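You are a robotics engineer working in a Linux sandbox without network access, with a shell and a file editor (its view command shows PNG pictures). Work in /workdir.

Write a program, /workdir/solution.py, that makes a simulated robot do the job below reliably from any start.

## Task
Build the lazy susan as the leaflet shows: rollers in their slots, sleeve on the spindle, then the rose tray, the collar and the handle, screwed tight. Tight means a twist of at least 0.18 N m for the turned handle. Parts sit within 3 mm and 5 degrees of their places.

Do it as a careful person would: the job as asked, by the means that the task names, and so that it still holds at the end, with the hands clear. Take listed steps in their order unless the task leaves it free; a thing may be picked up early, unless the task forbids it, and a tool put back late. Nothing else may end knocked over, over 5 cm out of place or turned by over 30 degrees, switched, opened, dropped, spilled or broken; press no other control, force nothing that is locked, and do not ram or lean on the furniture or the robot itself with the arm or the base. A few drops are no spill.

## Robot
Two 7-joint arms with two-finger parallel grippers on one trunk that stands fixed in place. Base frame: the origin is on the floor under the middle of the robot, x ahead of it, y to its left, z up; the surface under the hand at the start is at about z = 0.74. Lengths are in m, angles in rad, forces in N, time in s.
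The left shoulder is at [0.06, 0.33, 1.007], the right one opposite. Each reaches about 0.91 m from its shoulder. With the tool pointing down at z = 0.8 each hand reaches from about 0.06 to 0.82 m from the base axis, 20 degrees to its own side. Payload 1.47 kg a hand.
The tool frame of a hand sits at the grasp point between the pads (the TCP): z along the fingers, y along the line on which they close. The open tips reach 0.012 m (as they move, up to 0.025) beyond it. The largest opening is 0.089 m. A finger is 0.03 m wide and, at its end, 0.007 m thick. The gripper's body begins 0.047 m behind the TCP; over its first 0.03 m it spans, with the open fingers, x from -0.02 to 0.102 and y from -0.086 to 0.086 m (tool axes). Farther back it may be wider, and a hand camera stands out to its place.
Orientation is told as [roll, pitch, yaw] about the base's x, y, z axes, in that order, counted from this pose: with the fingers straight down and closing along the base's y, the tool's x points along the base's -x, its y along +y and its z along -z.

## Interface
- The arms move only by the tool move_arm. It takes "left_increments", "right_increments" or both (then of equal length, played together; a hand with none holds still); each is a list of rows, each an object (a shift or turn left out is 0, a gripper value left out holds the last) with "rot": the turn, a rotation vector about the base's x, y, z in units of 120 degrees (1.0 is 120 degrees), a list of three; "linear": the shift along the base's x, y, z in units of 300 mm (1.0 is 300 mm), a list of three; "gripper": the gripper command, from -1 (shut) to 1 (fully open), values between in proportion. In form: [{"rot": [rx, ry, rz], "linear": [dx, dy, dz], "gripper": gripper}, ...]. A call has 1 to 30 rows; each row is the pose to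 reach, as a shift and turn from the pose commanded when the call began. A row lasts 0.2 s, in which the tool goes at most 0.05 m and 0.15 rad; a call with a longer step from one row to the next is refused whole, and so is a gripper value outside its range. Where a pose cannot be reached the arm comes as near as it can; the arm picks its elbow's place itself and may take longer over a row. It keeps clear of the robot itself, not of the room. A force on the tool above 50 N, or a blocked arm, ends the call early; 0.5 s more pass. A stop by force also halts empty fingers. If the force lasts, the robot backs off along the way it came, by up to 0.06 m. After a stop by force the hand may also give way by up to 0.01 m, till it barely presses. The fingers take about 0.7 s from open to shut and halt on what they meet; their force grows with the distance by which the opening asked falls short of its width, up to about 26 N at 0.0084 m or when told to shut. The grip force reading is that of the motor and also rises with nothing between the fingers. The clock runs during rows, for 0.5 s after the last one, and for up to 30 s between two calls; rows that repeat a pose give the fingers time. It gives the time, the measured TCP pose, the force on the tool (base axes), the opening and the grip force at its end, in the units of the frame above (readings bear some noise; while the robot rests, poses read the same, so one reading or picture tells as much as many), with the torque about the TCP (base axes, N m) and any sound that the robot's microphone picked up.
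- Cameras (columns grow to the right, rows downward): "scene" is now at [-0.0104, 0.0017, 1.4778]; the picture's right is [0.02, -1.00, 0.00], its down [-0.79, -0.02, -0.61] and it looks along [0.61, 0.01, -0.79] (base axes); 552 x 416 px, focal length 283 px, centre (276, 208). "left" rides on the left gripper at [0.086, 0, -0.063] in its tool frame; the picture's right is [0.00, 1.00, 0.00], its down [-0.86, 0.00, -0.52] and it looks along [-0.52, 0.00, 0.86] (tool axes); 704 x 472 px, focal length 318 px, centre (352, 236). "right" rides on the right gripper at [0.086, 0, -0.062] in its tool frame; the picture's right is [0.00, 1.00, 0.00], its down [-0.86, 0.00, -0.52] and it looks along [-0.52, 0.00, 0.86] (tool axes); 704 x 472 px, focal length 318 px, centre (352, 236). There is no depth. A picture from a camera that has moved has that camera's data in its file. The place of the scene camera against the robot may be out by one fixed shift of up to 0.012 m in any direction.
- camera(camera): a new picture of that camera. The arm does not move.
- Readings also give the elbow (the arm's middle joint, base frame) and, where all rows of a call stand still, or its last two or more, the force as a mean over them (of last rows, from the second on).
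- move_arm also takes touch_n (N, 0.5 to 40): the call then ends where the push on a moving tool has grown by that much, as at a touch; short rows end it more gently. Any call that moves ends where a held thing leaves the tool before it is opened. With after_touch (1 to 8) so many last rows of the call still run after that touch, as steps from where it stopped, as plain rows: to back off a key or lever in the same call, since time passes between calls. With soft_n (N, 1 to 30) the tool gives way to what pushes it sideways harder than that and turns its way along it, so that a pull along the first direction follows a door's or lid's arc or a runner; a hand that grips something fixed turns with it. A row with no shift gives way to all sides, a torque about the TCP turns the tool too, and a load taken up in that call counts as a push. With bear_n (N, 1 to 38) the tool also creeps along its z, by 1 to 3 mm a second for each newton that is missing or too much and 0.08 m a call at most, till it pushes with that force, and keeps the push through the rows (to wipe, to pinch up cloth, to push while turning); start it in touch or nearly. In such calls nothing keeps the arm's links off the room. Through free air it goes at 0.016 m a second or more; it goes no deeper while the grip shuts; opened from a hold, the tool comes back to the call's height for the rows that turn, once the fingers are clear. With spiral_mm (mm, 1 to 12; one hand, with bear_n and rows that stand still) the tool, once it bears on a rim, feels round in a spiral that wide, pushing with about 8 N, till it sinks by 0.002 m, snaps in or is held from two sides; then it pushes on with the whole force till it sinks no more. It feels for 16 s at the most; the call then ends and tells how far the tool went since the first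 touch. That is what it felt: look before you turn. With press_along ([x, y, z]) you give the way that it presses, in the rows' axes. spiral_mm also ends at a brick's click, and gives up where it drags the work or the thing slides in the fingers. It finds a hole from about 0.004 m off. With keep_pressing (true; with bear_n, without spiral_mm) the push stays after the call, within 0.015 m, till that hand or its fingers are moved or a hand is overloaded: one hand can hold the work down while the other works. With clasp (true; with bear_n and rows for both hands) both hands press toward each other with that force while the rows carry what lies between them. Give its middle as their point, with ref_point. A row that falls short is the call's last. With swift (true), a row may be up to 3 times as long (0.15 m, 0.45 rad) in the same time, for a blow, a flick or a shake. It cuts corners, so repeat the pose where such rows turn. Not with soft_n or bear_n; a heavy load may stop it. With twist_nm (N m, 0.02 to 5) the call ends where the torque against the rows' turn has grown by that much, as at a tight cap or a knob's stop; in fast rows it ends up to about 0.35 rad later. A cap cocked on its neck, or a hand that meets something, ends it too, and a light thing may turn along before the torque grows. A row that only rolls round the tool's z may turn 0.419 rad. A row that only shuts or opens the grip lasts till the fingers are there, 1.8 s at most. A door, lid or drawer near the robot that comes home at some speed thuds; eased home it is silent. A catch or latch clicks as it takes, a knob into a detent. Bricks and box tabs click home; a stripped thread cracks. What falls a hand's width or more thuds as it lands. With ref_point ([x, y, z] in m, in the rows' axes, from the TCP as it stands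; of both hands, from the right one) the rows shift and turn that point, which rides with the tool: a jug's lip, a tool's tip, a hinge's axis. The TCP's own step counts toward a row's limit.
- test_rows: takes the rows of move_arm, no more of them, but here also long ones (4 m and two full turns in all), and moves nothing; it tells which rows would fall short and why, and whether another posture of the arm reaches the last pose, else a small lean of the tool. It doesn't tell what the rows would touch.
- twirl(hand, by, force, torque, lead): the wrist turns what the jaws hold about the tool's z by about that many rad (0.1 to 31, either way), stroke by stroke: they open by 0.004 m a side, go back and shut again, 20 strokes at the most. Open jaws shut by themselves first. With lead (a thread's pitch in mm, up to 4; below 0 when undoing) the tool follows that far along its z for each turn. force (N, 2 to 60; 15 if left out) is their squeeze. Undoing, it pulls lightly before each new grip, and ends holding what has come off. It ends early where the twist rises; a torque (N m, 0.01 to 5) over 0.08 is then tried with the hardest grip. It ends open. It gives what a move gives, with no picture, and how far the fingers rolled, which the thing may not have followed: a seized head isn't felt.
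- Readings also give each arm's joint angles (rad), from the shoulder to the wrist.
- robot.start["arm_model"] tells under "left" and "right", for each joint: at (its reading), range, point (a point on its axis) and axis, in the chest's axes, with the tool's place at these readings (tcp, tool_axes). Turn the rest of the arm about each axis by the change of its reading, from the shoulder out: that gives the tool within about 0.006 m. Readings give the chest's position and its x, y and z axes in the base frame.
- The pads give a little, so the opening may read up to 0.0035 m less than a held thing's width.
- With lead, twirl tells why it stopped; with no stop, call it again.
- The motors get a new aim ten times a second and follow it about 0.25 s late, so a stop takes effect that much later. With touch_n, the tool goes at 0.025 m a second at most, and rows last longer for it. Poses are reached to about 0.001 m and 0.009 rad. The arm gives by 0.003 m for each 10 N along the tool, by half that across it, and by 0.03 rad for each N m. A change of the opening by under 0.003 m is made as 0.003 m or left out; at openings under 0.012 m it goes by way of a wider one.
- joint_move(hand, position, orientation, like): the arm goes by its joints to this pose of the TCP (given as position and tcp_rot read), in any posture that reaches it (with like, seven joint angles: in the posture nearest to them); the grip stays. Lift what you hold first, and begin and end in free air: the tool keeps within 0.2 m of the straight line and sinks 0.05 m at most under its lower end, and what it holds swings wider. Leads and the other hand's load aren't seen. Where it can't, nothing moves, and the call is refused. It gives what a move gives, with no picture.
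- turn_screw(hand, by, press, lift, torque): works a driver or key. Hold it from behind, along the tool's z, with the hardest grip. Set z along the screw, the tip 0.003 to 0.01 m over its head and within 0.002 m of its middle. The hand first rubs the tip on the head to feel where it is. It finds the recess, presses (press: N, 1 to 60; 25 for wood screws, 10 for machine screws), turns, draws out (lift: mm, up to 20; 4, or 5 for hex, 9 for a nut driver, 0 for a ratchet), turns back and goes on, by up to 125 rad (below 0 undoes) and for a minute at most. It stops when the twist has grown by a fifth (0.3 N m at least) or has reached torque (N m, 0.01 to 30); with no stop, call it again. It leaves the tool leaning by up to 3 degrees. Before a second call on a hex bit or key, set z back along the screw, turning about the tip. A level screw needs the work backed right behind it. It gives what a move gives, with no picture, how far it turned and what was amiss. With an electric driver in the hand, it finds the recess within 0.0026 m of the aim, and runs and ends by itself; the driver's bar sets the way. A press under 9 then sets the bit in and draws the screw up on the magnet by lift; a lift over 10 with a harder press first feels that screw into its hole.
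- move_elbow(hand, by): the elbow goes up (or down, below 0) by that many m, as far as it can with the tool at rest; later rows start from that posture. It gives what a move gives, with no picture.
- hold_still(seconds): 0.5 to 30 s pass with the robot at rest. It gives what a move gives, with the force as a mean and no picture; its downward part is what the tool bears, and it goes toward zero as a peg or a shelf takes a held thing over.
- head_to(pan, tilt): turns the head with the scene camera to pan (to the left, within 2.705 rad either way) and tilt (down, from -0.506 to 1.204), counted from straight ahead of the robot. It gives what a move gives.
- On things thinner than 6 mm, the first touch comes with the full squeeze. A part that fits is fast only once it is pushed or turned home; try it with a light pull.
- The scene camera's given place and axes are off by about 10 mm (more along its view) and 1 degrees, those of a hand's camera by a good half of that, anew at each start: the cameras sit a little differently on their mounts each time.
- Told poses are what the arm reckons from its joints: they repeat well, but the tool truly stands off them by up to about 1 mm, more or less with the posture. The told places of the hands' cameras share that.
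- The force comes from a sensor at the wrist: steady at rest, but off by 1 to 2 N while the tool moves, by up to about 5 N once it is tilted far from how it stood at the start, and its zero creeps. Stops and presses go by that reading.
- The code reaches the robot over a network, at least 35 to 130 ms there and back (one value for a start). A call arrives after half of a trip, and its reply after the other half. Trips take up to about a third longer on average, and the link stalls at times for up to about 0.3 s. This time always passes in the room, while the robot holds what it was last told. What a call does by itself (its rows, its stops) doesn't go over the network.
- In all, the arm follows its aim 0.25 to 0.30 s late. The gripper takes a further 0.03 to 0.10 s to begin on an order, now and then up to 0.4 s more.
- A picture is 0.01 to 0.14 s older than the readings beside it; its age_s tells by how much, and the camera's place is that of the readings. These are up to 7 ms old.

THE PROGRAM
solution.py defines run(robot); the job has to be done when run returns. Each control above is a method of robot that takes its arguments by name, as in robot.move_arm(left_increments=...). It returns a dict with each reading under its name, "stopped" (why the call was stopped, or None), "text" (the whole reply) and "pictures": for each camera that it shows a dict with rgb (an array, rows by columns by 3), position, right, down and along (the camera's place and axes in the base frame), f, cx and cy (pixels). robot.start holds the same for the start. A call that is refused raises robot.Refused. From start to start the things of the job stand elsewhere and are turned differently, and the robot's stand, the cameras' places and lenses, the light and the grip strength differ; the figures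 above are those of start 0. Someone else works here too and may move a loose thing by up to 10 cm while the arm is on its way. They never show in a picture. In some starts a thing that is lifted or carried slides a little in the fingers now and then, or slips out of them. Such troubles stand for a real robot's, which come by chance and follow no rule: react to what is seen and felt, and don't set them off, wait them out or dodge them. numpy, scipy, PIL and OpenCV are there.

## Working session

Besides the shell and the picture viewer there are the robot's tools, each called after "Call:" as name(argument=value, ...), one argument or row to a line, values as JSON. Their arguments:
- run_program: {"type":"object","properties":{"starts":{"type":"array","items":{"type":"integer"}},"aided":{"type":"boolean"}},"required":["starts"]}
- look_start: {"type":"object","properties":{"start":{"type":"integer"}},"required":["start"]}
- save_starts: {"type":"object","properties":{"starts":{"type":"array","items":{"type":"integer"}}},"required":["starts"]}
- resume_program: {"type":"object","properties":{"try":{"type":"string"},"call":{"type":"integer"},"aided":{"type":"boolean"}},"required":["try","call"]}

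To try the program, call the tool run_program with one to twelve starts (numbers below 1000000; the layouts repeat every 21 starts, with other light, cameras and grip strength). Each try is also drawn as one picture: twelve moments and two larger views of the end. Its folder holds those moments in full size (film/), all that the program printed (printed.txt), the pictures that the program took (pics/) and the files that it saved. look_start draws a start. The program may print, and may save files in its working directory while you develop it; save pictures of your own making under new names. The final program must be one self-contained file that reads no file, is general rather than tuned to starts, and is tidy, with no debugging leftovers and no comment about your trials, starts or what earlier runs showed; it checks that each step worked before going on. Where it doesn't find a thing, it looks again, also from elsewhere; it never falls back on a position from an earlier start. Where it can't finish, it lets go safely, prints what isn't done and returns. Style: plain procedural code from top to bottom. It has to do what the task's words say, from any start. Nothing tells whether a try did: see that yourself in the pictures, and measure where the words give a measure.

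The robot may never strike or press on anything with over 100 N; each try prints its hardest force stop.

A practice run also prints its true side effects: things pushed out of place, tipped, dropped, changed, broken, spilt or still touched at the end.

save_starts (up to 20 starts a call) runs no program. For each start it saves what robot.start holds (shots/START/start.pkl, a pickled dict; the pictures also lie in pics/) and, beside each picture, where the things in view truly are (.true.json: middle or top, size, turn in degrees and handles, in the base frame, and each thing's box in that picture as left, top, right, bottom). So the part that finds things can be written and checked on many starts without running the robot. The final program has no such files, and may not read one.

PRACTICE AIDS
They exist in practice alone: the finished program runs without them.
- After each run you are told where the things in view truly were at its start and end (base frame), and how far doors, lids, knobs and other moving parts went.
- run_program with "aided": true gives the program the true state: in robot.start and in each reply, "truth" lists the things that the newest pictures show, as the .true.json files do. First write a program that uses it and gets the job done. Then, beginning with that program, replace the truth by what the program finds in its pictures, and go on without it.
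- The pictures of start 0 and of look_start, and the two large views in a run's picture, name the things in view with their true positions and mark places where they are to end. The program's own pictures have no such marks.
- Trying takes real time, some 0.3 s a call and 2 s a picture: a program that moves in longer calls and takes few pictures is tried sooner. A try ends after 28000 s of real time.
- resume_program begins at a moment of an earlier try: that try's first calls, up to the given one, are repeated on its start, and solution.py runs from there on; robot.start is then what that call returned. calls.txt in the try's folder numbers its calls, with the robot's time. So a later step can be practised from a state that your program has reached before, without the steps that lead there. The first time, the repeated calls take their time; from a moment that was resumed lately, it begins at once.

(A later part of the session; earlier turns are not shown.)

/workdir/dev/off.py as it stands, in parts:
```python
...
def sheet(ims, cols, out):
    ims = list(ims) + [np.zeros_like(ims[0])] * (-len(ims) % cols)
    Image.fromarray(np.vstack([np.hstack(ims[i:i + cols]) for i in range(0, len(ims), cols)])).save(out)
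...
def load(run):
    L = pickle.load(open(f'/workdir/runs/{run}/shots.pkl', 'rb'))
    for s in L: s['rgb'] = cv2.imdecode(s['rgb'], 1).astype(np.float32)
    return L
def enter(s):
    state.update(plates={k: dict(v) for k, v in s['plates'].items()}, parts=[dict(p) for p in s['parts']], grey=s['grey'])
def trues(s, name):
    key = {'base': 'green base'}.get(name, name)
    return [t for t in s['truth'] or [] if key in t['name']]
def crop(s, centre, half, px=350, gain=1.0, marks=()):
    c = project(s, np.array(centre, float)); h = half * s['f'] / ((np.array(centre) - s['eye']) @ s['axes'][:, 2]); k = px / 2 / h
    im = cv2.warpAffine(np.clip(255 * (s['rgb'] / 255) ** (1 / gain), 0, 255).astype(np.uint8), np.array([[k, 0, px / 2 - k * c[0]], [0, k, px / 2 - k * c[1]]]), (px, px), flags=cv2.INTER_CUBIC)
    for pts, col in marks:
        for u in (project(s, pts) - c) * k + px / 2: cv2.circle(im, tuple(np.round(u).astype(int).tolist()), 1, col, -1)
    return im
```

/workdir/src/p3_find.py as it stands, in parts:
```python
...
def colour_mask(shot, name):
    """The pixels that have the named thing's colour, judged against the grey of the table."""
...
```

View /workdir/v/a.png

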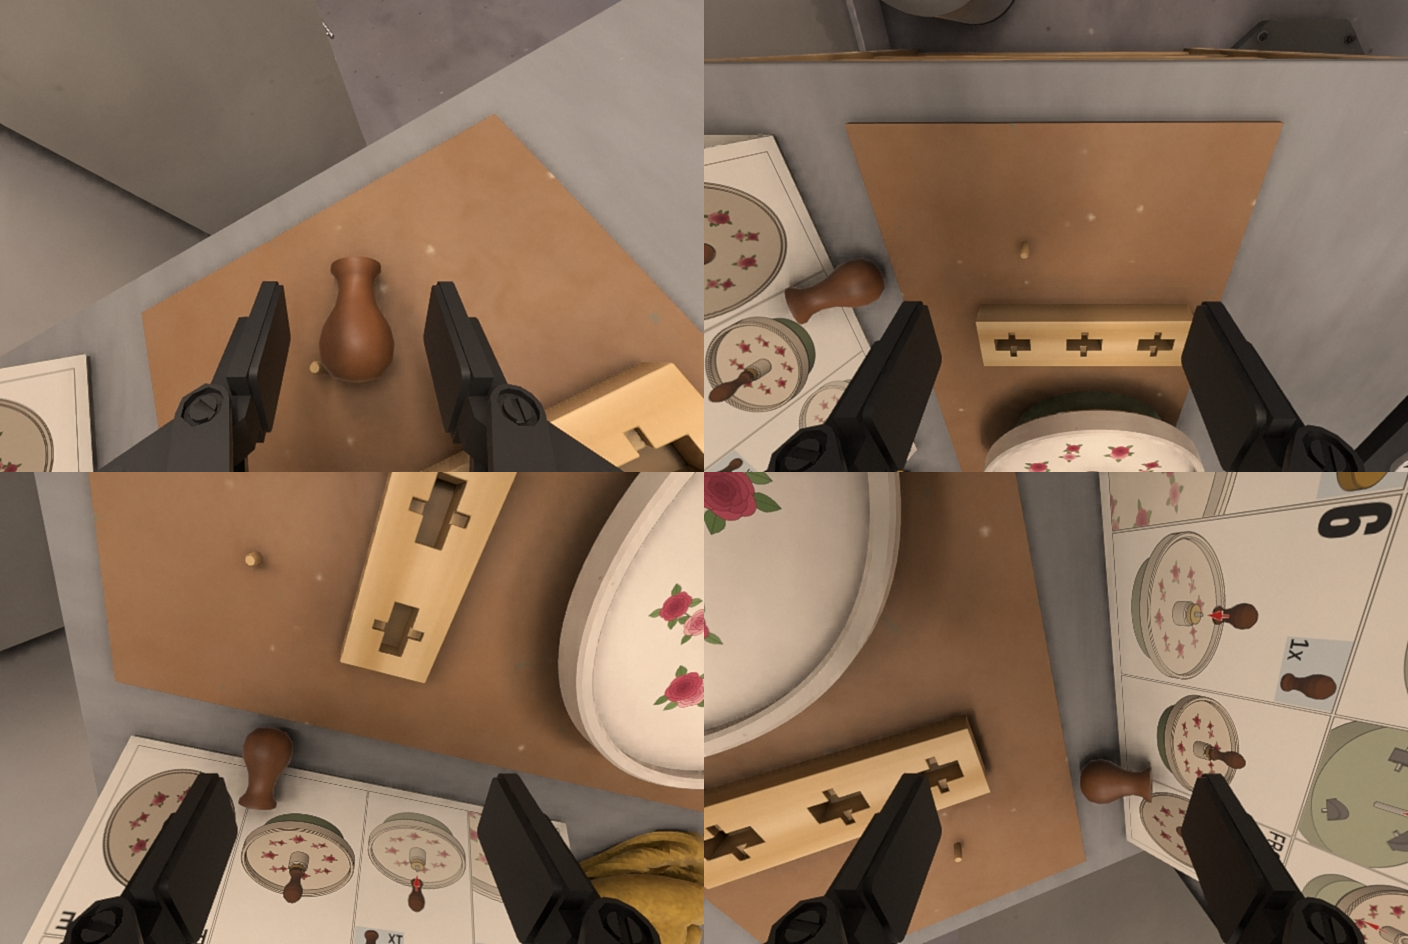

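```bash
cd /workdir && grep -H "STOP" runs/015_*/log.txt | grep -v "force on the tool changed\|twist at the wrist" | cut -c1-260; for n in 3 4 11; do echo == $n; ./lg runs/015_start$n 210 | grep -v "^mount\|^board\|found roller\|  in$\|picked\|work_in\|hold pic .* roller\|PLAN.*roller"; done
```

```text
runs/015_start1/log.txt:    . 264 move_ l t399 [572.8 100.2 846.6] F [0.1, 0.5, 0.1] T [-0.06, 0.03, 0.0] w 0.0327 {'bear_n': 8, 'spiral_mm': 3, 'press_along': [0, 0, -1]} STOP stopped in row 3 (left hand): it sank and bears again, or is held from two sides; t
runs/015_start10/log.txt:    . 295 move_ l t466 [ 602.7  -32.5 1031.7] F [0.6, 0.2, 0.6] T [0.05, 0.0, -0.09] w 0.0  STOP stopped in row 4 (left hand): the held thing left the tool; the commanded pose is now the measured one 
runs/015_start10/log.txt:    . 296 joint l t467 [ 603.6  -31.5 1031.5] F [0.2, 1.2, 0.5] T [-0.03, -0.03, -0.02] w 0.0  STOP stopped (left hand): the held thing left the tool; the commanded pose is now the measured one 
runs/015_start11/log.txt:    . 164 move_ r t278 [ 794.2 -222.8  845.7] F [-0.8, -0.4, -0.1] T [0.04, -0.12, 0.02] w 0.0  STOP stopped in row 4 (right hand): the held thing left the tool; the commanded pose is now the measured one 
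runs/015_start2/log.txt:    . 171 move_ l t262 [582.3 214.1 821.9] F [0.2, -0.8, 0.1] T [0.09, 0.06, 0.0] w 0.017 {'bear_n': 8, 'spiral_mm': 3, 'press_along': [0, 0, -1]} STOP stopped in row 3 (left hand): it sank and bears again, or is held from two sides; th
runs/015_start3/log.txt:    . 234 move_ l t351 [653.6 213.5 931.8] F [-0.1, -0.5, -0.1] T [0.08, -0.02, 0.0] w 0.0  STOP stopped in row 2 (left hand): the held thing left the tool; the commanded pose is now the measured one 
runs/015_start3/log.txt:    . 251 move_ l t376 [614.1 193.6 897.2] F [0.5, -0.6, 0.6] T [0.11, 0.08, 0.03] w 0.0  STOP stopped in row 7 (left hand): the held thing left the tool; the commanded pose is now the measured one 
runs/015_start4/log.txt:    . 1 joint l t2 [ 447.3  247.5 1009.7] F [0.0, 0.0, -0.1] T [0.0, -0.01, 0.0] w 0.0888  STOP stopped (left hand): the arm was blocked; the commanded pose is now the measured one 
runs/015_start4/log.txt:    . 5 joint l t8 [ 441.9  247.4 1011.8] F [0.0, -0.2, 0.1] T [0.04, 0.01, -0.01] w 0.0888  STOP stopped (left hand): the arm was blocked (forearm on something outside); the commanded pose is now the measured one 
runs/015_start4/log.txt:    . 312 move_ l t503 [388.  -90.7 864.6] F [0.4, -0.1, 0.6] T [0.0, 0.05, 0.01] w 0.0  STOP stopped in row 6 (left hand): the held thing left the tool; the commanded pose is now the measured one 
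runs/015_start5/log.txt:    . 171 move_ l t251 [565.4 154.3 821.8] F [-0.2, 0.1, 0.3] T [-0.01, 0.03, 0.01] w 0.018 {'bear_n': 8, 'spiral_mm': 3, 'press_along': [0, 0, -1]} STOP stopped in row 3 (left hand): it sank and bears again, or is held from two sides; 
runs/015_start5/log.txt:    . 258 move_ l t379 [565.9 155.5 846.6] F [-0.2, -0.1, 0.9] T [-0.03, 0.0, 0.0] w 0.034 {'bear_n': 8, 'spiral_mm': 3, 'press_along': [0, 0, -1]} STOP stopped in row 3 (left hand): it sank and bears again, or is held from two sides; t
runs/015_start8/log.txt:    . 167 move_ r t268 [614.2 100.  821.5] F [-0.1, 0.4, 0.8] T [-0.1, 0.04, 0.0] w 0.018 {'bear_n': 8, 'spiral_mm': 3, 'press_along': [0, 0, -1]} STOP stopped in row 3 (right hand): it sank and bears again, or is held from two sides; t
runs/015_start8/log.txt:    . 267 move_ l t420 [615.2 105.9 846.4] F [0.4, -0.1, -0.3] T [-0.03, 0.13, -0.01] w 0.0336 {'bear_n': 8, 'spiral_mm': 3, 'press_along': [0, 0, -1]} STOP stopped in row 3 (left hand): it sank and bears again, or is held from two side
runs/015_start9/log.txt:    . 1 joint l t1 [ 527.4  315.2 1025.6] F [0.2, 0.6, 0.3] T [-0.08, 0.03, -0.01] w 0.0888  STOP stopped (left hand): the arm was blocked (forearm on something outside); the commanded pose is now the measured one 
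runs/015_start9/log.txt:    . 5 joint l t7 [ 523.9  315.3 1027.2] F [0.5, 0.0, -0.1] T [0.0, 0.07, 0.0] w 0.0888  STOP stopped (left hand): the arm was blocked (forearm on something outside); the commanded pose is now the measured one 
== 3
find_plate rack rack [629.1   4.4 768.4] 0.0 q0.85  TRUE [650, 205, 754] y-90 t0
find_plate base base [654.2 213.4 769.9] 79.4 q0.92  TRUE [655, 214, 794] y-11 t0
  found tray pic 10 ['tray [610.4 474.4 765. ] az90 tilt0.0 q0.90 o0.00']  TRUE [611, 475, 765] y-3 t0
  found sleeve pic 12 ['sleeve [705.3  49.4 771.7] az66 tilt0.0 q0.84 o0.00']  TRUE [706, 50, 772] y15 t0
  found collar pic 12 ['collar [580.6 -63.7 750. ] az-14 tilt0.0 q0.80 o0.00']  TRUE [581, -63, 750] y-72 t0
  found handle pic 12 ['handle [ 644.7 -100.6  765.1] az-43 tilt83.5 q0.92 o0.69']  TRUE [645, -100, 764] y137 t84
PLAN call 159 sleeve [705.3  49.4 771.7] az66 tilt0.0 q0.84 o0.00 -> ('left', 'sleeve [-3.1  0.  25.6] az0 tilt165.0', 'cost0.16', 'tilt15')
  hold pic 34 sleeve [-3.1  0.  25.6] az0 tilt165.0 -> sleeve [-3.1  0.  25.6] az0 tilt165.0 q0.99 o0.00 world sleeve [654.1 213.9 886.6] az91 tilt0.1 q0.99 o0.00  TRUE [654, 215, 886] y44 t0
  found sleeve pic 36 ['sleeve [654.1 213.2 796.6] az44 tilt0.0 q0.93 o0.00']  TRUE [655, 214, 796] y44 t0
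PLAN call 188 tray [610.4 474.4 765. ] az90 tilt0.0 q0.90 o0.00 -> ('left', 'tray [ 0.   0.  18.6] az0 tilt180.0', 'cost0.00', 'tilt0')
  hold pic 38 tray [ 0.   0.  18.6] az0 tilt180.0 -> tray [ 0.2 -0.  19. ] az25 tilt180.0 q0.92 o0.00 world tray [654.7 212.9 880.9] az174 tilt0.2 q0.92 o0.00  TRUE [655, 214, 881] y-36 t0
  found tray pic 40 ['tray [654.  213.3 801.3] az78 tilt0.1 q0.87 o0.79']  TRUE [655, 214, 801] y-37 t0
  found tray pic 40 ['tray [654.  213.3 801.3] az78 tilt0.1 q0.87 o0.79']  TRUE [655, 214, 801] y-37 t0
PLAN call 217 collar [580.6 -63.7 750. ] az-14 tilt0.0 q0.80 o0.00 -> ('left', 'collar [ 0.   0.  20.9] az0 tilt180.0', 'cost0.00', 'tilt0')
  hold pic 42 collar [ 0.   0.  20.9] az0 tilt180.0 -> collar [-0.7 -0.  25. ] az-70 tilt180.0 q0.72 o0.00 world collar [653.6 214.  861.2] az-79 tilt0.1 q0.72 o0.00  TRUE [655, 214, 862] y-69 t1
  found tray pic 44 []  TRUE [655, 214, 801] y-37 t0
  found collar pic 44 ['collar [614.1 196.4 796.3] az-108 tilt0.0 q0.71 o0.00']  TRUE [616, 195, 799] y-85 t180
PLAN call 242 collar [614.1 196.4 796.3] az-108 tilt0.0 q0.71 o0.00 -> ('left', 'collar [ 0.   0.  20.9] az0 tilt180.0', 'cost0.00', 'tilt0')
  PICK FAILED
  found tray pic 47 ['tray [654.3 212.9 801.3] az59 tilt0.1 q0.90 o0.79']  TRUE [655, 214, 801] y-34 t0
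  found collar pic 47 ['collar [616.2 193.9 799.9] az-138 tilt2.0 q0.94 o0.77']  TRUE [616, 195, 799] y-88 t180
PLAN call 260 collar [616.2 193.9 799.9] az-138 tilt2.0 q0.94 o0.77 -> ('left', 'collar [ 0.   0.  20.9] az0 tilt180.0', 'cost0.00', 'tilt2')
  hold pic 49 collar [ 0.   0.  20.9] az0 tilt180.0 -> collar [ 0.   0.  21.5] az44 tilt180.0 q0.89 o0.00 world collar [654.4 213.9 865. ] az-162 tilt0.3 q0.89 o0.00  TRUE [654, 215, 864] y-75 t178
  found tray pic 51 ['tray [654.2 213.2 801.2] az113 tilt0.1 q0.82 o0.79']  TRUE [655, 214, 801] y-34 t0
  found collar pic 51 ['collar [654.  213.5 826.6] az178 tilt0.0 q0.86 o0.00']  TRUE [654, 214, 826] y-75 t180
PLAN call 286 handle [ 644.7 -100.6  765.1] az-43 tilt83.5 q0.92 o0.69 -> ('right', 'handle [ 0.8  0.  26.1] az0 tilt135.0', 'cost1.02', 'tilt41')
  LAST LOOK FAILED
  PICK FAILED
  found handle pic 54 ['handle [ 641.8 -105.1  764.7] az-45 tilt82.5 q0.93 o0.70']  TRUE [641, -104, 764] y-157 t83
PLAN call 303 handle [ 641.8 -105.1  764.7] az-45 tilt82.5 q0.93 o0.70 -> ('right', 'handle [ 0.8  0.  26.1] az0 tilt135.0', 'cost1.02', 'tilt38')
  hold pic 56 handle [ 0.8  0.  26.1] az0 tilt135.0 -> handle [ 1.   0.1 26.1] az0 tilt135.0 q1.01 o0.00 world handle [429.5   4.1 871.2] az-153 tilt0.1 q1.01 o0.00  TRUE [430, 5, 870] y155 t6
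  found handle pic 58 ['handle [432.2   7.  771. ] az-132 tilt0.0 q0.84 o0.00']  TRUE [432, 7, 771] y156 t0
PLAN call 331 handle [432.2   7.  771. ] az-132 tilt0.0 q0.84 o0.00 -> ('left', 'handle [ 0.   0.  23.9] az0 tilt180.0', 'cost0.00', 'tilt0')
  LAST LOOK FAILED
  PICK FAILED
  found handle pic 61 ['handle [392.1 -66.3 771. ] az140 tilt0.0 q0.82 o0.00']  TRUE [393, -66, 771] y156 t0
PLAN call 347 handle [392.1 -66.3 771. ] az140 tilt0.0 q0.82 o0.00 -> ('left', 'handle [ 0.   0.  23.9] az0 tilt180.0', 'cost0.00', 'tilt0')
  hold pic 63 handle [ 0.   0.  23.9] az0 tilt180.0 -> handle [ 0.5  0.  23.5] az58 tilt180.0 q1.01 o0.00 world handle [655.6 215.  892.5] az16 tilt0.3 q1.01 o0.00  TRUE [656, 216, 892] y162 t0
  TIGHT [0.12, 0.01, 0.3]
  found tray pic 65 ['tray [653.9 213.1 801.3] az36 tilt0.2 q0.79 o0.76']  TRUE [654, 213, 801] y-34 t0
  found handle pic 65 ['handle [653.9 212.6 862.2] az146 tilt0.0 q0.77 o0.00']  TRUE [654, 213, 861] y151 t0
END real 943s sim 746s calls 393 ['roller [665.4 274.  767.2] az79 tilt90.0', 'roller [595.4 192.6 767.2] az-161 tilt90.0', 'roller [700.9 172.7 767.2] az-41 tilt90.0', 'sleeve [654.  213.2 796.6] az44 tilt0.0 
== 4
find_plate rack rack [592.1 -90.5 768.3] 1.2 q0.84  TRUE [608, 110, 754] y-89 t0
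find_plate base base [572.9 109.4 769.7] 1.2 q1.00  TRUE [573, 110, 794] y-89 t0
  found tray pic 10 ['tray [556.  358.2 765. ] az118 tilt0.0 q0.85 o0.00']  TRUE [556, 358, 765] y6 t0
  found sleeve pic 12 ['sleeve [725.9 -62.4 771.7] az-39 tilt0.0 q0.94 o0.00']  TRUE [726, -62, 772] y80 t0
  found collar pic 12 ['collar [ 591.3 -185.8  750. ] az-113 tilt0.0 q0.94 o0.00']  TRUE [591, -185, 750] y-104 t0
  found handle pic 12 []  TRUE [528, -289, 760] y-125 t91
  found sleeve pic 30 ['sleeve [724.7 -62.2 771.7] az-96 tilt0.0 q0.86 o0.00']  TRUE [726, -62, 772] y80 t0
PLAN call 158 sleeve [724.7 -62.2 771.7] az-96 tilt0.0 q0.86 o0.00 -> ('right', 'sleeve [ 3.1  0.  25.6] az180 tilt165.0', 'cost0.16', 'tilt15')
  hold pic 32 sleeve [ 3.1  0.  25.6] az180 tilt165.0 -> sleeve [ 3.2 -0.  26.7] az180 tilt165.0 q0.96 o0.00 world sleeve [571.8 111.3 885.3] az132 tilt0.2 q0.96 o0.00  TRUE [572, 111, 886] y107 t0
  found sleeve pic 34 ['sleeve [571.5 108.8 794.5] az99 tilt0.0 q0.91 o0.00']  TRUE [572, 109, 796] y106 t0
PLAN call 187 tray [556.  358.2 765. ] az118 tilt0.0 q0.85 o0.00 -> ('left', 'tray [ 0.   0.  18.6] az0 tilt180.0', 'cost0.00', 'tilt0')
  hold pic 36 tray [ 0.   0.  18.6] az0 tilt180.0 -> tray [-0.1 -0.  17.7] az53 tilt180.0 q0.83 o0.00 world tray [572.6 109.1 880.8] az73 tilt0.2 q0.83 o0.00  TRUE [572, 110, 880] y5 t0
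  found tray pic 38 []  TRUE [574, 108, 801] y5 t0
  found tray pic 38 []  TRUE [574, 108, 801] y5 t0
SEARCH ['tray'] [0.572  0.1086 0.8   ]
find_plate base None  TRUE [573, 109, 794] y-90 t0
  found tray pic 40 ['tray [573.6 107.3 801. ] az76 tilt0.1 q0.86 o0.80']  TRUE [574, 108, 801] y5 t0
PLAN call 225 collar [ 591.3 -185.8  750. ] az-113 tilt0.0 q0.94 o0.00 -> ('right', 'collar [ 0.   0.  20.9] az0 tilt180.0', 'cost0.00', 'tilt0')
  hold pic 42 collar [ 0.   0.  20.9] az0 tilt180.0 -> collar [-0.1 -0.  21.3] az27 tilt180.0 q0.82 o0.00 world collar [572.3 108.3 864. ] az17 tilt0.2 q0.82 o0.00  TRUE [573, 108, 864] y-47 t0
  found tray pic 44 ['tray [573.1 107.4 800.1] az125 tilt0.3 q0.81 o0.78']  TRUE [574, 108, 801] y5 t0
  found collar pic 44 ['collar [573.2 108.5 824.9] az-9 tilt0.0 q0.67 o0.00']  TRUE [573, 109, 826] y-47 t0
  found tray pic 46 ['tray [573.1 107.4 800.4] az117 tilt0.3 q0.76 o0.71']  TRUE [574, 108, 801] y5 t0
  found handle pic 46 ['handle [ 538.9 -273.9  765.7] az87 tilt76.4 q0.59 o0.36']  TRUE [528, -290, 760] y-104 t91
  found handle pic 48 ['handle [ 526.1 -290.4  755.7] az-120 tilt71.7 q0.57 o0.65']  TRUE [528, -290, 760] y-104 t91
PLAN call 267 handle [ 526.1 -290.4  755.7] az-120 tilt71.7 q0.57 o0.65 -> ('right', 'handle [ 6.5  0.  28.1] az180 tilt150.0', 'cost0.56', 'tilt42')
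  hold pic 50 handle [ 6.5  0.  28.1] az180 tilt150.0 -> handle [10.3  1.  24.3] az-174 tilt130.3 q0.90 o0.00 world handle [387.8  14.7 872.3] az-93 tilt20.1 q0.90 o0.00  TRUE [388, 14, 872] y105 t21
  hold pic 51 handle [10.3  1.  24.3] az-174 tilt130.3 q0.90 o0.00 -> handle [10.3  1.  24.4] az-174 tilt130.3 q1.07 o0.00 world handle [388.1 -90.5 871.2] az33 tilt0.3 q1.07 o0.00  TRUE [388, -91, 871] y109 t1
  found handle pic 53 ['handle [387.9 -91.1 771. ] az106 tilt0.0 q0.95 o0.00']  TRUE [388, -91, 771] y109 t0
PLAN call 301 handle [387.9 -91.1 771. ] az106 tilt0.0 q0.95 o0.00 -> ('left', 'handle [ 0.   0.  23.9] az0 tilt180.0', 'cost0.00', 'tilt0')
  PICK FAILED
  found handle pic 56 ['handle [387.2 -82.9 771. ] az146 tilt0.0 q0.86 o0.00']  TRUE [387, -83, 771] y114 t0
PLAN call 321 handle [387.2 -82.9 771. ] az146 tilt0.0 q0.86 o0.00 -> ('left', 'handle [ 0.   0.  23.9] az0 tilt180.0', 'cost0.00', 'tilt0')
  hold pic 58 handle [ 0.   0.  23.9] az0 tilt180.0 -> handle [ 0.5 -0.9 22.4] az93 tilt175.8 q0.91 o0.00 world handle [573.6 108.9 892.6] az-126 tilt4.2 q0.91 o0.00  TRUE [573, 109, 892] y164 t4
  hold pic 59 handle [ 0.5 -0.9 22.4] az93 tilt175.8 q0.91 o0.00 -> handle [ 0.5 -0.9 22.4] az93 tilt175.8 q1.04 o0.00 world handle [573.2 108.3 891.1] az140 tilt0.2 q1.04 o0.00  TRUE [573, 109, 890] y167 t0
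  TIGHT [0.0, 0.03, 0.3]
  found tray pic 61 ['tray [574.8 106.4 800.6] az47 tilt0.2 q0.83 o0.77']  TRUE [575, 107, 801] y5 t0
  found handle pic 61 ['handle [573.7 107.3 861.4] az-10 tilt0.0 q0.73 o0.00']  TRUE [574, 107, 861] y156 t0
END real 1037s sim 765s calls 373 ['roller [636.8 107.7 766. ] az1 tilt90.0', 'roller [542.6 159.3 766. ] az121 tilt90.0', 'roller [545.  52. 766.] az-119 tilt90.0', 'sleeve [574.2 106.5 794.5] az99 tilt0.0 q0.
== 11
find_plate rack rack [ 681.2 -149.3  768. ] 0.1 q0.88  TRUE [702, 51, 754] y-90 t0
find_plate base base [666.   50.6 769.6] 0.1 q0.92  TRUE [667, 51, 794] y-90 t0
  found tray pic 10 ['tray [704.4 348.9 765. ] az77 tilt0.0 q0.76 o0.00']  TRUE [706, 350, 765] y-67 t0
  found sleeve pic 12 ['sleeve [ 797.6 -222.9  771.7] az16 tilt0.0 q0.98 o0.00']  TRUE [797, -222, 772] y142 t0
  found collar pic 12 ['collar [ 604.2 -342.3  746.2] az-79 tilt3.6 q0.68 o0.76']  TRUE [604, -343, 749] y-166 t19
  found handle pic 12 ['handle [ 713.9 -223.7  764.7] az171 tilt83.6 q0.88 o0.69']  TRUE [713, -223, 764] y-8 t84
PLAN call 152 sleeve [ 797.6 -222.9  771.7] az16 tilt0.0 q0.98 o0.00 -> ('right', 'sleeve [-3.1  0.  25.6] az0 tilt165.0', 'cost0.16', 'tilt15')
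  PICK FAILED
  found sleeve pic 31 ['sleeve [ 796.9 -224.3  771.7] az-10 tilt0.0 q0.86 o0.00']  TRUE [797, -224, 772] y150 t0
PLAN call 175 sleeve [ 796.9 -224.3  771.7] az-10 tilt0.0 q0.86 o0.00 -> ('right', 'sleeve [-3.1  0.  25.6] az0 tilt165.0', 'cost0.16', 'tilt15')
  hold pic 33 sleeve [-3.1  0.  25.6] az0 tilt165.0 -> sleeve [-3.2 -0.1 25.5] az0 tilt165.0 q0.87 o0.00 world sleeve [666.3  50.8 887.2] az-71 tilt0.1 q0.87 o0.00  TRUE [666, 51, 887] y-171 t1
  found sleeve pic 35 ['sleeve [666.5  50.5 795.1] az-140 tilt0.0 q0.92 o0.00']  TRUE [667, 51, 796] y-171 t0
PLAN call 204 tray [704.4 348.9 765. ] az77 tilt0.0 q0.76 o0.00 -> ('left', 'tray [ 0.   0.  18.6] az0 tilt180.0', 'cost0.00', 'tilt0')
  hold pic 37 tray [ 0.   0.  18.6] az0 tilt180.0 -> tray [ 0.  -0.  19.5] az35 tilt180.0 q0.70 o0.00 world tray [666.2  49.9 878.7] az26 tilt0.2 q0.70 o0.00  TRUE [666, 51, 878] y-116 t0
  found tray pic 39 ['tray [666.2  50.9 800.3] az-135 tilt0.0 q0.89 o0.80']  TRUE [667, 51, 801] y-116 t0
  found tray pic 39 ['tray [666.2  50.9 800.3] az-135 tilt0.0 q0.89 o0.80']  TRUE [667, 51, 801] y-116 t0
  found collar pic 41 ['collar [ 604.  -343.3  749.8] az-93 tilt19.4 q0.92 o0.90']  TRUE [604, -343, 749] y-166 t19
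PLAN call 242 collar [ 604.  -343.3  749.8] az-93 tilt19.4 q0.92 o0.90 -> ('right', 'collar [-0.1  0.  20.9] az0 tilt165.0', 'cost0.39', 'tilt4')
  hold pic 43 collar [-0.1  0.  20.9] az0 tilt165.0 -> collar [ 0.1 -0.  22.6] az0 tilt165.0 q0.94 o0.00 world collar [666.3  50.4 863. ] az18 tilt0.1 q0.94 o0.00  TRUE [666, 51, 862] y-104 t3
  found tray pic 45 ['tray [667.8  50.6 800.8] az53 tilt0.1 q0.82 o0.78']  TRUE [667, 51, 801] y-116 t0
  found collar pic 45 ['collar [666.7  50.5 825.9] az149 tilt0.0 q0.68 o0.00']  TRUE [667, 51, 826] y-104 t0
PLAN call 269 handle [ 713.9 -223.7  764.7] az171 tilt83.6 q0.88 o0.69 -> ('left', 'handle [-6.6  0.  29.4] az180 tilt165.0', 'cost0.71', 'tilt69')
  LAST LOOK FAILED
  PICK FAILED
  found handle pic 48 ['handle [ 713.4 -227.1  763.8] az175 tilt85.0 q0.86 o0.74']  TRUE [713, -227, 764] y-65 t84
PLAN call 285 handle [ 713.4 -227.1  763.8] az175 tilt85.0 q0.86 o0.74 -> ('left', 'handle [ 6.5  0.  28.1] az180 tilt150.0', 'cost0.56', 'tilt55')
  REFUSED 297 joint_move it found no way there; nothing moved
  hold pic 50 handle [ 6.5  0.  28.1] az180 tilt150.0 -> handle [ 6.6 -0.1 27.8] az180 tilt150.0 q1.02 o0.00 world handle [ 481.  -148.9  870.7] az-81 tilt0.1 q1.02 o0.00  TRUE [482, -149, 871] y59 t2
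  found handle pic 52 ['handle [ 480.4 -150.1  771. ] az-98 tilt0.0 q0.93 o0.00']  TRUE [481, -150, 771] y59 t0
PLAN call 314 handle [ 480.4 -150.1  771. ] az-98 tilt0.0 q0.93 o0.00 -> ('left', 'handle [ 0.   0.  23.9] az0 tilt180.0', 'cost0.00', 'tilt0')
  hold pic 54 handle [ 0.   0.  23.9] az0 tilt180.0 -> handle [ 0.2 -0.  23.3] az0 tilt180.0 q1.08 o0.00 world handle [667.2  50.5 892.2] az12 tilt0.0 q1.08 o0.00  TRUE [668, 51, 892] y102 t0
  TIGHT [-0.01, -0.01, 0.3]
  found tray pic 56 ['tray [667.1  50.9 800.3] az44 tilt0.2 q0.84 o0.77']  TRUE [668, 51, 801] y-119 t0
  found handle pic 56 ['handle [666.9  50.8 861.4] az-93 tilt0.0 q0.84 o0.00']  TRUE [668, 51, 861] y93 t0
END real 915s sim 775s calls 358 ['roller [729.1  51.  766.4] az0 tilt90.0', 'roller [636.  104.5 766.4] az120 tilt90.0', 'roller [636.3  -2.9 766.4] az-120 tilt90.0', 'sleeve [667.4  51.  795.1] az-140 tilt0.0
```

```bash
cd /workdir && for n in 4 9; do head -14 runs/015_start$n/log.txt | cut -c1-200; head -8 runs/015_start$n/calls.txt | cut -c1-400; done; python3 - <<'E'
import pickle,numpy as np
for n in range(21):
    try: s=pickle.load(open(f'/workdir/shots/{n}/start.pkl','rb'))
    except Exception as e: print(n,e); continue
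    print(n,s['left_position'],s['left_joint angles'],s['left_elbow'],'|',s['right_position'],s['right_joint angles'])
E
ls runs/015_start4/film; python3 - <<'E'
from PIL import Image
import glob
ims=[Image.open(f).convert('RGB') for n in (4,9) for f in sorted(glob.glob(f'/workdir/runs/015_start{n}/film/*'))[:3]]
w,h=ims[0].size
o=Image.new('RGB',(3*w,2*h))
for i,m in enumerate(ims): o.paste(m.resize((w,h)),(i%3*w,i//3*h))
o.save('/workdir/v/a.png'); print(o.size)
E
```

```text
    . 1 joint l t2 [ 447.3  247.5 1009.7] F [0.0, 0.0, -0.1] T [0.0, -0.01, 0.0] w 0.0888  STOP stopped (left hand): the arm was blocked; the commanded pose is now the measured one 
    . 2 joint r t5 [ 239.7 -380.2 1050. ] F [0.2, 0.2, 0.1] T [-0.02, 0.03, 0.0] w 0.0888   
    . pic 0 scene call 4
board board [610. 108. 746.] 0.0 q0.00  TRUE [608, 110, 754] y-89 t0
    . 5 joint l t8 [ 441.9  247.4 1011.8] F [0.0, -0.2, 0.1] T [0.04, 0.01, -0.01] w 0.0888  STOP stopped (left hand): the arm was blocked (forearm on something outside); the commanded pose is now the
    . 6 joint r t11 [410.2 -41.9 906.4] F [0.7, -0.2, -0.7] T [0.05, 0.05, 0.01] w 0.0888   
    . 7 move_ r t12 [409.8 -41.9 881.2] F [0.7, -0.4, -0.5] T [0.06, 0.08, 0.03] w 0.0888   
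    . 8 move_ r t13 [409.7 -42.  880.9] F [0.6, -0.4, -0.5] T [0.06, 0.07, 0.02] w 0.0349   
    . pic 1 right call 10
    . 11 move_ r t15 [409.7 -42.  880.9] F [0.7, -0.5, -0.5] T [0.06, 0.07, 0.03] w 0.0601   
    . pic 2 right call 13
    . 14 move_ r t18 [409.7 -42.  880.9] F [0.7, -0.4, -0.4] T [0.07, 0.08, 0.03] w 0.0888   
    . pic 3 right call 16
mount [ 4.8  6.2 -8.3  4.3  4.6  5.2] q0.99
1 1.7 s joint_move
2 5.1 s joint_move
3 6.1 s hold_still
4 6.2 s camera
5 8.5 s joint_move
6 10.8 s joint_move
7 11.6 s move_arm
8 12.8 s move_arm
    . 1 joint l t1 [ 527.4  315.2 1025.6] F [0.2, 0.6, 0.3] T [-0.08, 0.03, -0.01] w 0.0888  STOP stopped (left hand): the arm was blocked (forearm on something outside); the commanded pose is now the
    . 2 joint r t5 [ 240.4 -380.5 1050. ] F [0.3, 0.2, -0.2] T [-0.03, 0.05, 0.0] w 0.0888   
    . pic 0 scene call 4
board board [620. 152. 746.] 0.0 q0.00  TRUE [609, 149, 754] y-90 t0
    . 5 joint l t7 [ 523.9  315.3 1027.2] F [0.5, 0.0, -0.1] T [0.0, 0.07, 0.0] w 0.0888  STOP stopped (left hand): the arm was blocked (forearm on something outside); the commanded pose is now the me
    . 6 joint r t10 [420.3   1.9 906.8] F [-0.3, 0.3, -0.6] T [-0.04, -0.06, 0.01] w 0.0888   
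    . 7 move_ r t10 [419.9   1.6 881.6] F [-0.2, 0.4, -0.4] T [-0.05, -0.04, 0.0] w 0.0888   
    . 8 move_ r t12 [420.1   2.1 880.8] F [-0.3, 0.3, -0.3] T [-0.05, -0.06, 0.01] w 0.0348   
    . pic 1 right call 10
    . 11 move_ r t14 [420.1   1.6 880.9] F [-0.3, 0.2, -0.5] T [-0.03, -0.07, 0.01] w 0.06   
    . pic 2 right call 13
    . 14 move_ r t16 [419.7   2.1 881. ] F [-0.2, 0.4, -0.5] T [-0.05, -0.05, 0.01] w 0.0888   
    . pic 3 right call 16
mount [-6.7  2.5 -2.2 -3.8  1.3 -8.9] q0.99
1 1.4 s joint_move
2 4.8 s joint_move
3 5.8 s hold_still
4 5.9 s camera
5 7.3 s joint_move
6 9.6 s joint_move
7 10.4 s move_arm
8 11.6 s move_arm
0 [0.4499, 0.1097, 1.0192] [0.569, -0.101, -0.052, 2.002, -0.007, 1.241, -2.62] [0.08, 0.3201, 1.304] | [0.4965, -0.2748, 0.9911] [1.398, -0.319, -1.154, 2.087, -0.314, 1.204, -2.763]
1 [0.41, 0.2151, 1.0242] [0.656, -0.389, -0.288, 2.243, -0.113, 1.274, -2.719] [0.0181, 0.381, 1.2972] | [0.441, -0.1388, 1.0513] [1.456, -0.295, -0.866, 1.984, -0.229, 1.358, -2.48]
2 [0.3979, 0.2364, 1.063] [0.628, -0.457, -0.283, 2.185, -0.126, 1.4, -2.747] [0.0001, 0.3912, 1.2921] | [0.4458, -0.1244, 1.0041] [0.733, -0.134, -0.23, 2.075, -0.033, 1.196, -2.625]
3 [0.3948, 0.2402, 1.0861] [1.454, -0.757, -0.787, 2.093, -0.511, 1.628, -2.351] [0.076, 0.5081, 1.245] | [0.3797, -0.0987, 1.0798] [0.836, -0.291, -0.178, 2.011, -0.052, 1.417, -2.47]
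4 [0.4787, 0.2282, 1.0014] [1.388, -0.318, -1.033, 2.094, -0.29, 1.227, -2.663] [0.0919, 0.4031, 1.294] | [0.4125, -0.209, 1.0784] [1.386, -0.571, -0.785, 2.059, -0.394, 1.513, -2.433]
5 [0.4024, 0.2279, 1.0327] [0.646, -0.433, -0.295, 2.251, -0.126, 1.309, -2.733] [0.0071, 0.3891, 1.2939] | [0.3785, -0.1021, 1.0685] [0.855, -0.304, -0.197, 2.054, -0.059, 1.386, -2.464]
6 [0.4351, 0.1578, 1.0081] [0.689, -0.22, -0.237, 2.149, -0.056, 1.208, -2.663] [0.0571, 0.3489, 1.304] | [0.4402, -0.1416, 0.9909] [1.274, -0.232, -0.754, 2.149, -0.173, 1.169, -2.541]
7 [0.4305, 0.1694, 1.0223] [0.686, -0.26, -0.248, 2.143, -0.066, 1.251, -2.676] [0.0479, 0.356, 1.3029] | [0.4446, -0.6738, 1.0395] [-0.483, 0.129, -0.264, 1.681, 0.035, 1.335, 2.388]
8 [0.4156, 0.2042, 1.0804] [0.658, -0.356, -0.258, 2.059, -0.093, 1.428, -2.712] [0.025, 0.3739, 1.2992] | [0.3511, -0.1732, 1.0992] [1.051, -0.548, -0.398, 2.119, -0.204, 1.536, -2.429]
9 [0.544, 0.3108, 1.0189] [1.834, -0.667, -1.422, 1.824, -0.661, 1.461, -2.606] [0.1561, 0.4851, 1.2421] | [0.428, -0.1778, 1.0792] [1.452, -0.461, -0.838, 1.99, -0.34, 1.475, -2.438]
10 [0.3955, 0.2404, 1.0585] [1.428, -0.768, -0.808, 2.176, -0.527, 1.555, -2.351] [0.0721, 0.511, 1.2432] | [0.3823, -0.0856, 1.0939] [0.817, -0.25, -0.143, 1.934, -0.035, 1.456, -2.461]
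11 [0.4529, 0.0912, 1.0093] [0.497, -0.056, 0.047, 1.981, 0.003, 1.216, -2.595] [0.09, 0.3108, 1.3021] | [0.4622, -0.3565, 1.0296] [-1.316, -0.565, 1.004, 2.1, 0.476, 1.393, 2.658]
12 [0.3624, 0.1482, 1.0965] [1.068, -0.464, -0.4, 2.072, -0.176, 1.503, -2.421] [0.035, 0.417, 1.2909] | [0.4226, -0.1894, 1.0185] [1.415, -0.504, -0.866, 2.18, -0.389, 1.325, -2.426]
13 [0.4417, 0.1388, 0.9961] [0.698, -0.164, -0.22, 2.129, -0.038, 1.173, -2.646] [0.07, 0.3369, 1.3042] | [0.4852, -0.2232, 1.0029] [1.782, -0.637, -1.244, 2.035, -0.611, 1.381, -2.4]
14 [0.4153, 0.2044, 1.0363] [0.668, -0.361, -0.279, 2.187, -0.101, 1.304, -2.709] [0.024, 0.3761, 1.2991] | [0.4376, -0.1507, 1.0456] [1.452, -0.346, -0.867, 2.028, -0.269, 1.351, -2.466]
15 [0.386, 0.2554, 1.0991] [1.04, -0.606, -0.567, 2.103, -0.311, 1.567, -2.583] [0.018, 0.457, 1.2729] | [0.4446, -0.1279, 0.9984] [0.826, -0.145, -0.323, 2.1, -0.049, 1.18, -2.618]
16 [0.37, 0.1288, 1.0815] [1.065, -0.405, -0.389, 2.075, -0.152, 1.445, -2.417] [0.0429, 0.4009, 1.2949] | [0.4932, -0.3176, 1.0154] [1.295, -0.382, -1.107, 2.049, -0.354, 1.29, -2.819]
17 [0.4163, 0.2022, 1.0268] [0.667, -0.353, -0.278, 2.206, -0.099, 1.276, -2.707] [0.0272, 0.374, 1.2989] | [0.4321, -0.1661, 1.0619] [1.48, -0.426, -0.871, 2.016, -0.326, 1.419, -2.435]
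18 [0.4246, 0.185, 1.0038] [0.67, -0.291, -0.262, 2.222, -0.08, 1.203, -2.693] [0.0411, 0.363, 1.3021] | [0.4241, -0.1855, 1.0224] [1.421, -0.49, -0.864, 2.166, -0.379, 1.328, -2.428]
19 [0.4508, 0.1049, 1.0383] [0.478, -0.096, 0.042, 1.943, 0.005, 1.293, -2.623] [0.08, 0.3169, 1.304] | [0.4281, -0.176, 1.0083] [1.435, -0.447, -0.887, 2.178, -0.358, 1.276, -2.435]
20 [0.3548, 0.1647, 1.0989] [0.909, -0.496, -0.295, 2.107, -0.136, 1.511, -2.485] [0.014, 0.4149, 1.289] | [0.4483, -0.1148, 1.0058] [0.632, -0.108, -0.12, 2.049, -0.014, 1.201, -2.625]
00_0s.png
01_18s.png
02_57s.png
03_84s.png
04_108s.png
05_159s.png
06_199s.png
07_280s.png
08_364s.png
09_449s.png
10_694s.png
11_765s.png
(1920, 800)
```

View /workdir/v/a.png

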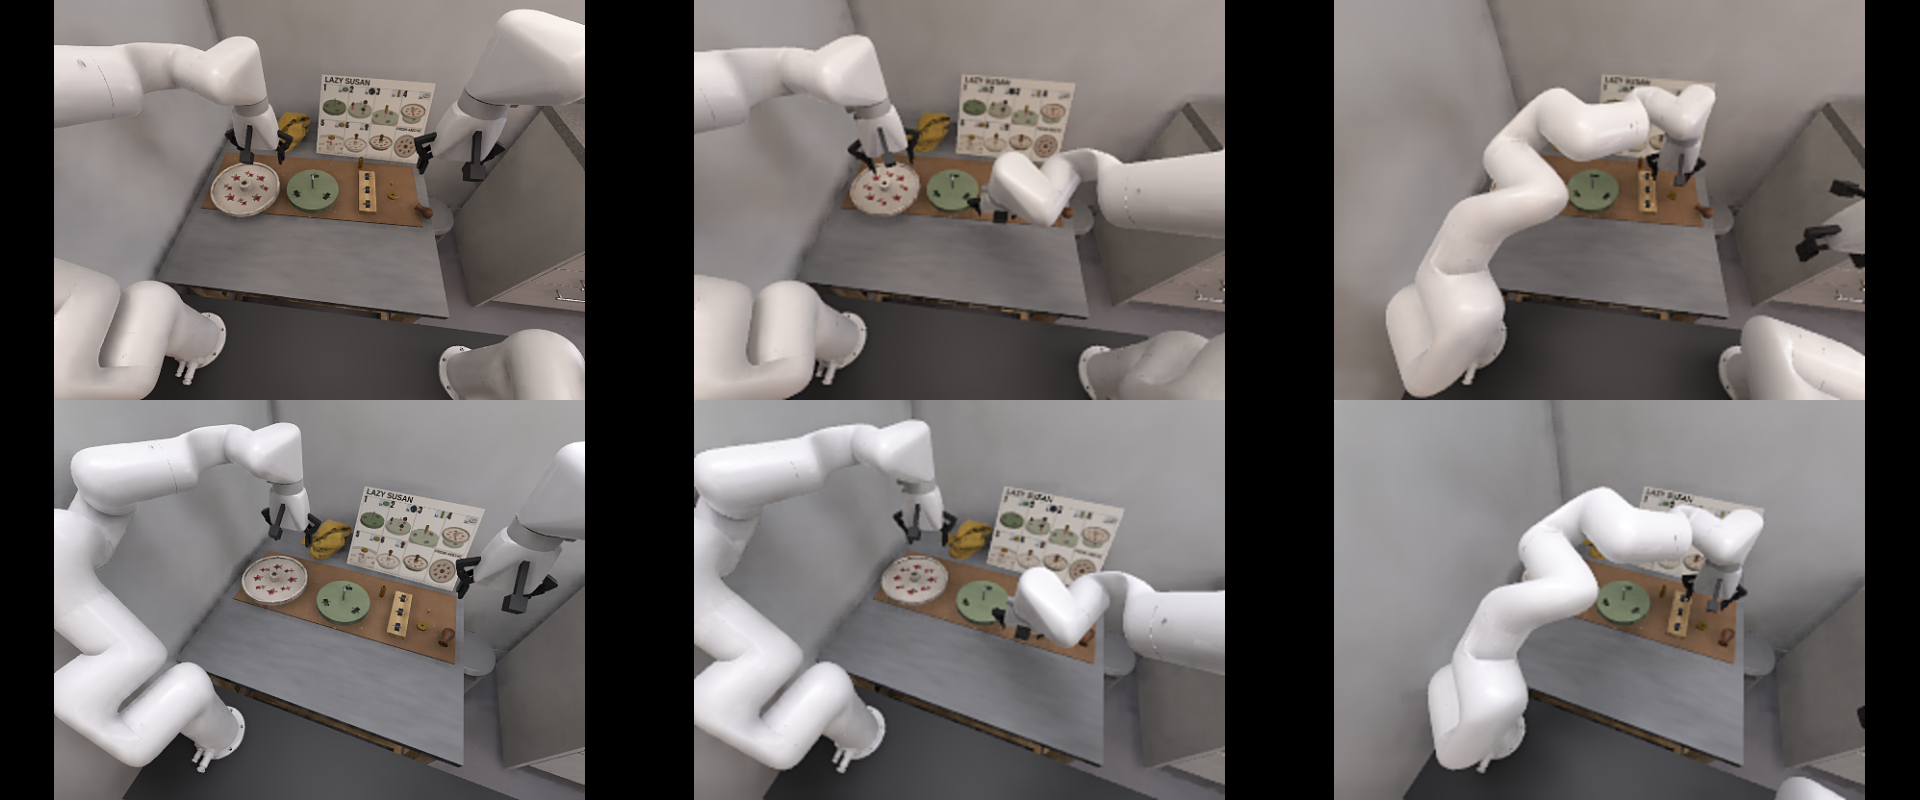

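```bash
cd /workdir && grep -B3 -A1 "SEARCH" runs/015_start7/log.txt | grep found | cut -c1-200; cat > /tmp/a.py <<'E'
exec(open('/workdir/dev/off.py').read())
ims=[]
for run,ks in [('015_start4',(11,12,47,48)),('014_start0',(13,14)),('015_start10',(52,53,58,59)),('015_start1',(11,12))]:
    L=load(run)
    for k in ks:
        s=L[k]; enter(s); t=trues(s,'handle')
        if not t: t=trues(L[k-1],'handle') or trues(L[k+1],'handle')
        ims.append(crop(s,t[0]['centre'],0.07,230))
        ims.append(crop(dict(s,rgb=np.dstack([colour_mask(s,'handle')*255]*3)),t[0]['centre'],0.07,230))
sheet(ims,6,'/workdir/v/a.png')
E
python3 /tmp/a.py
```

```text
  found tray pic 46 []  TRUE [615, 104, 801] y-16 t0
  found handle pic 46 []  TRUE [586, -246, 764] y-179 t83
```

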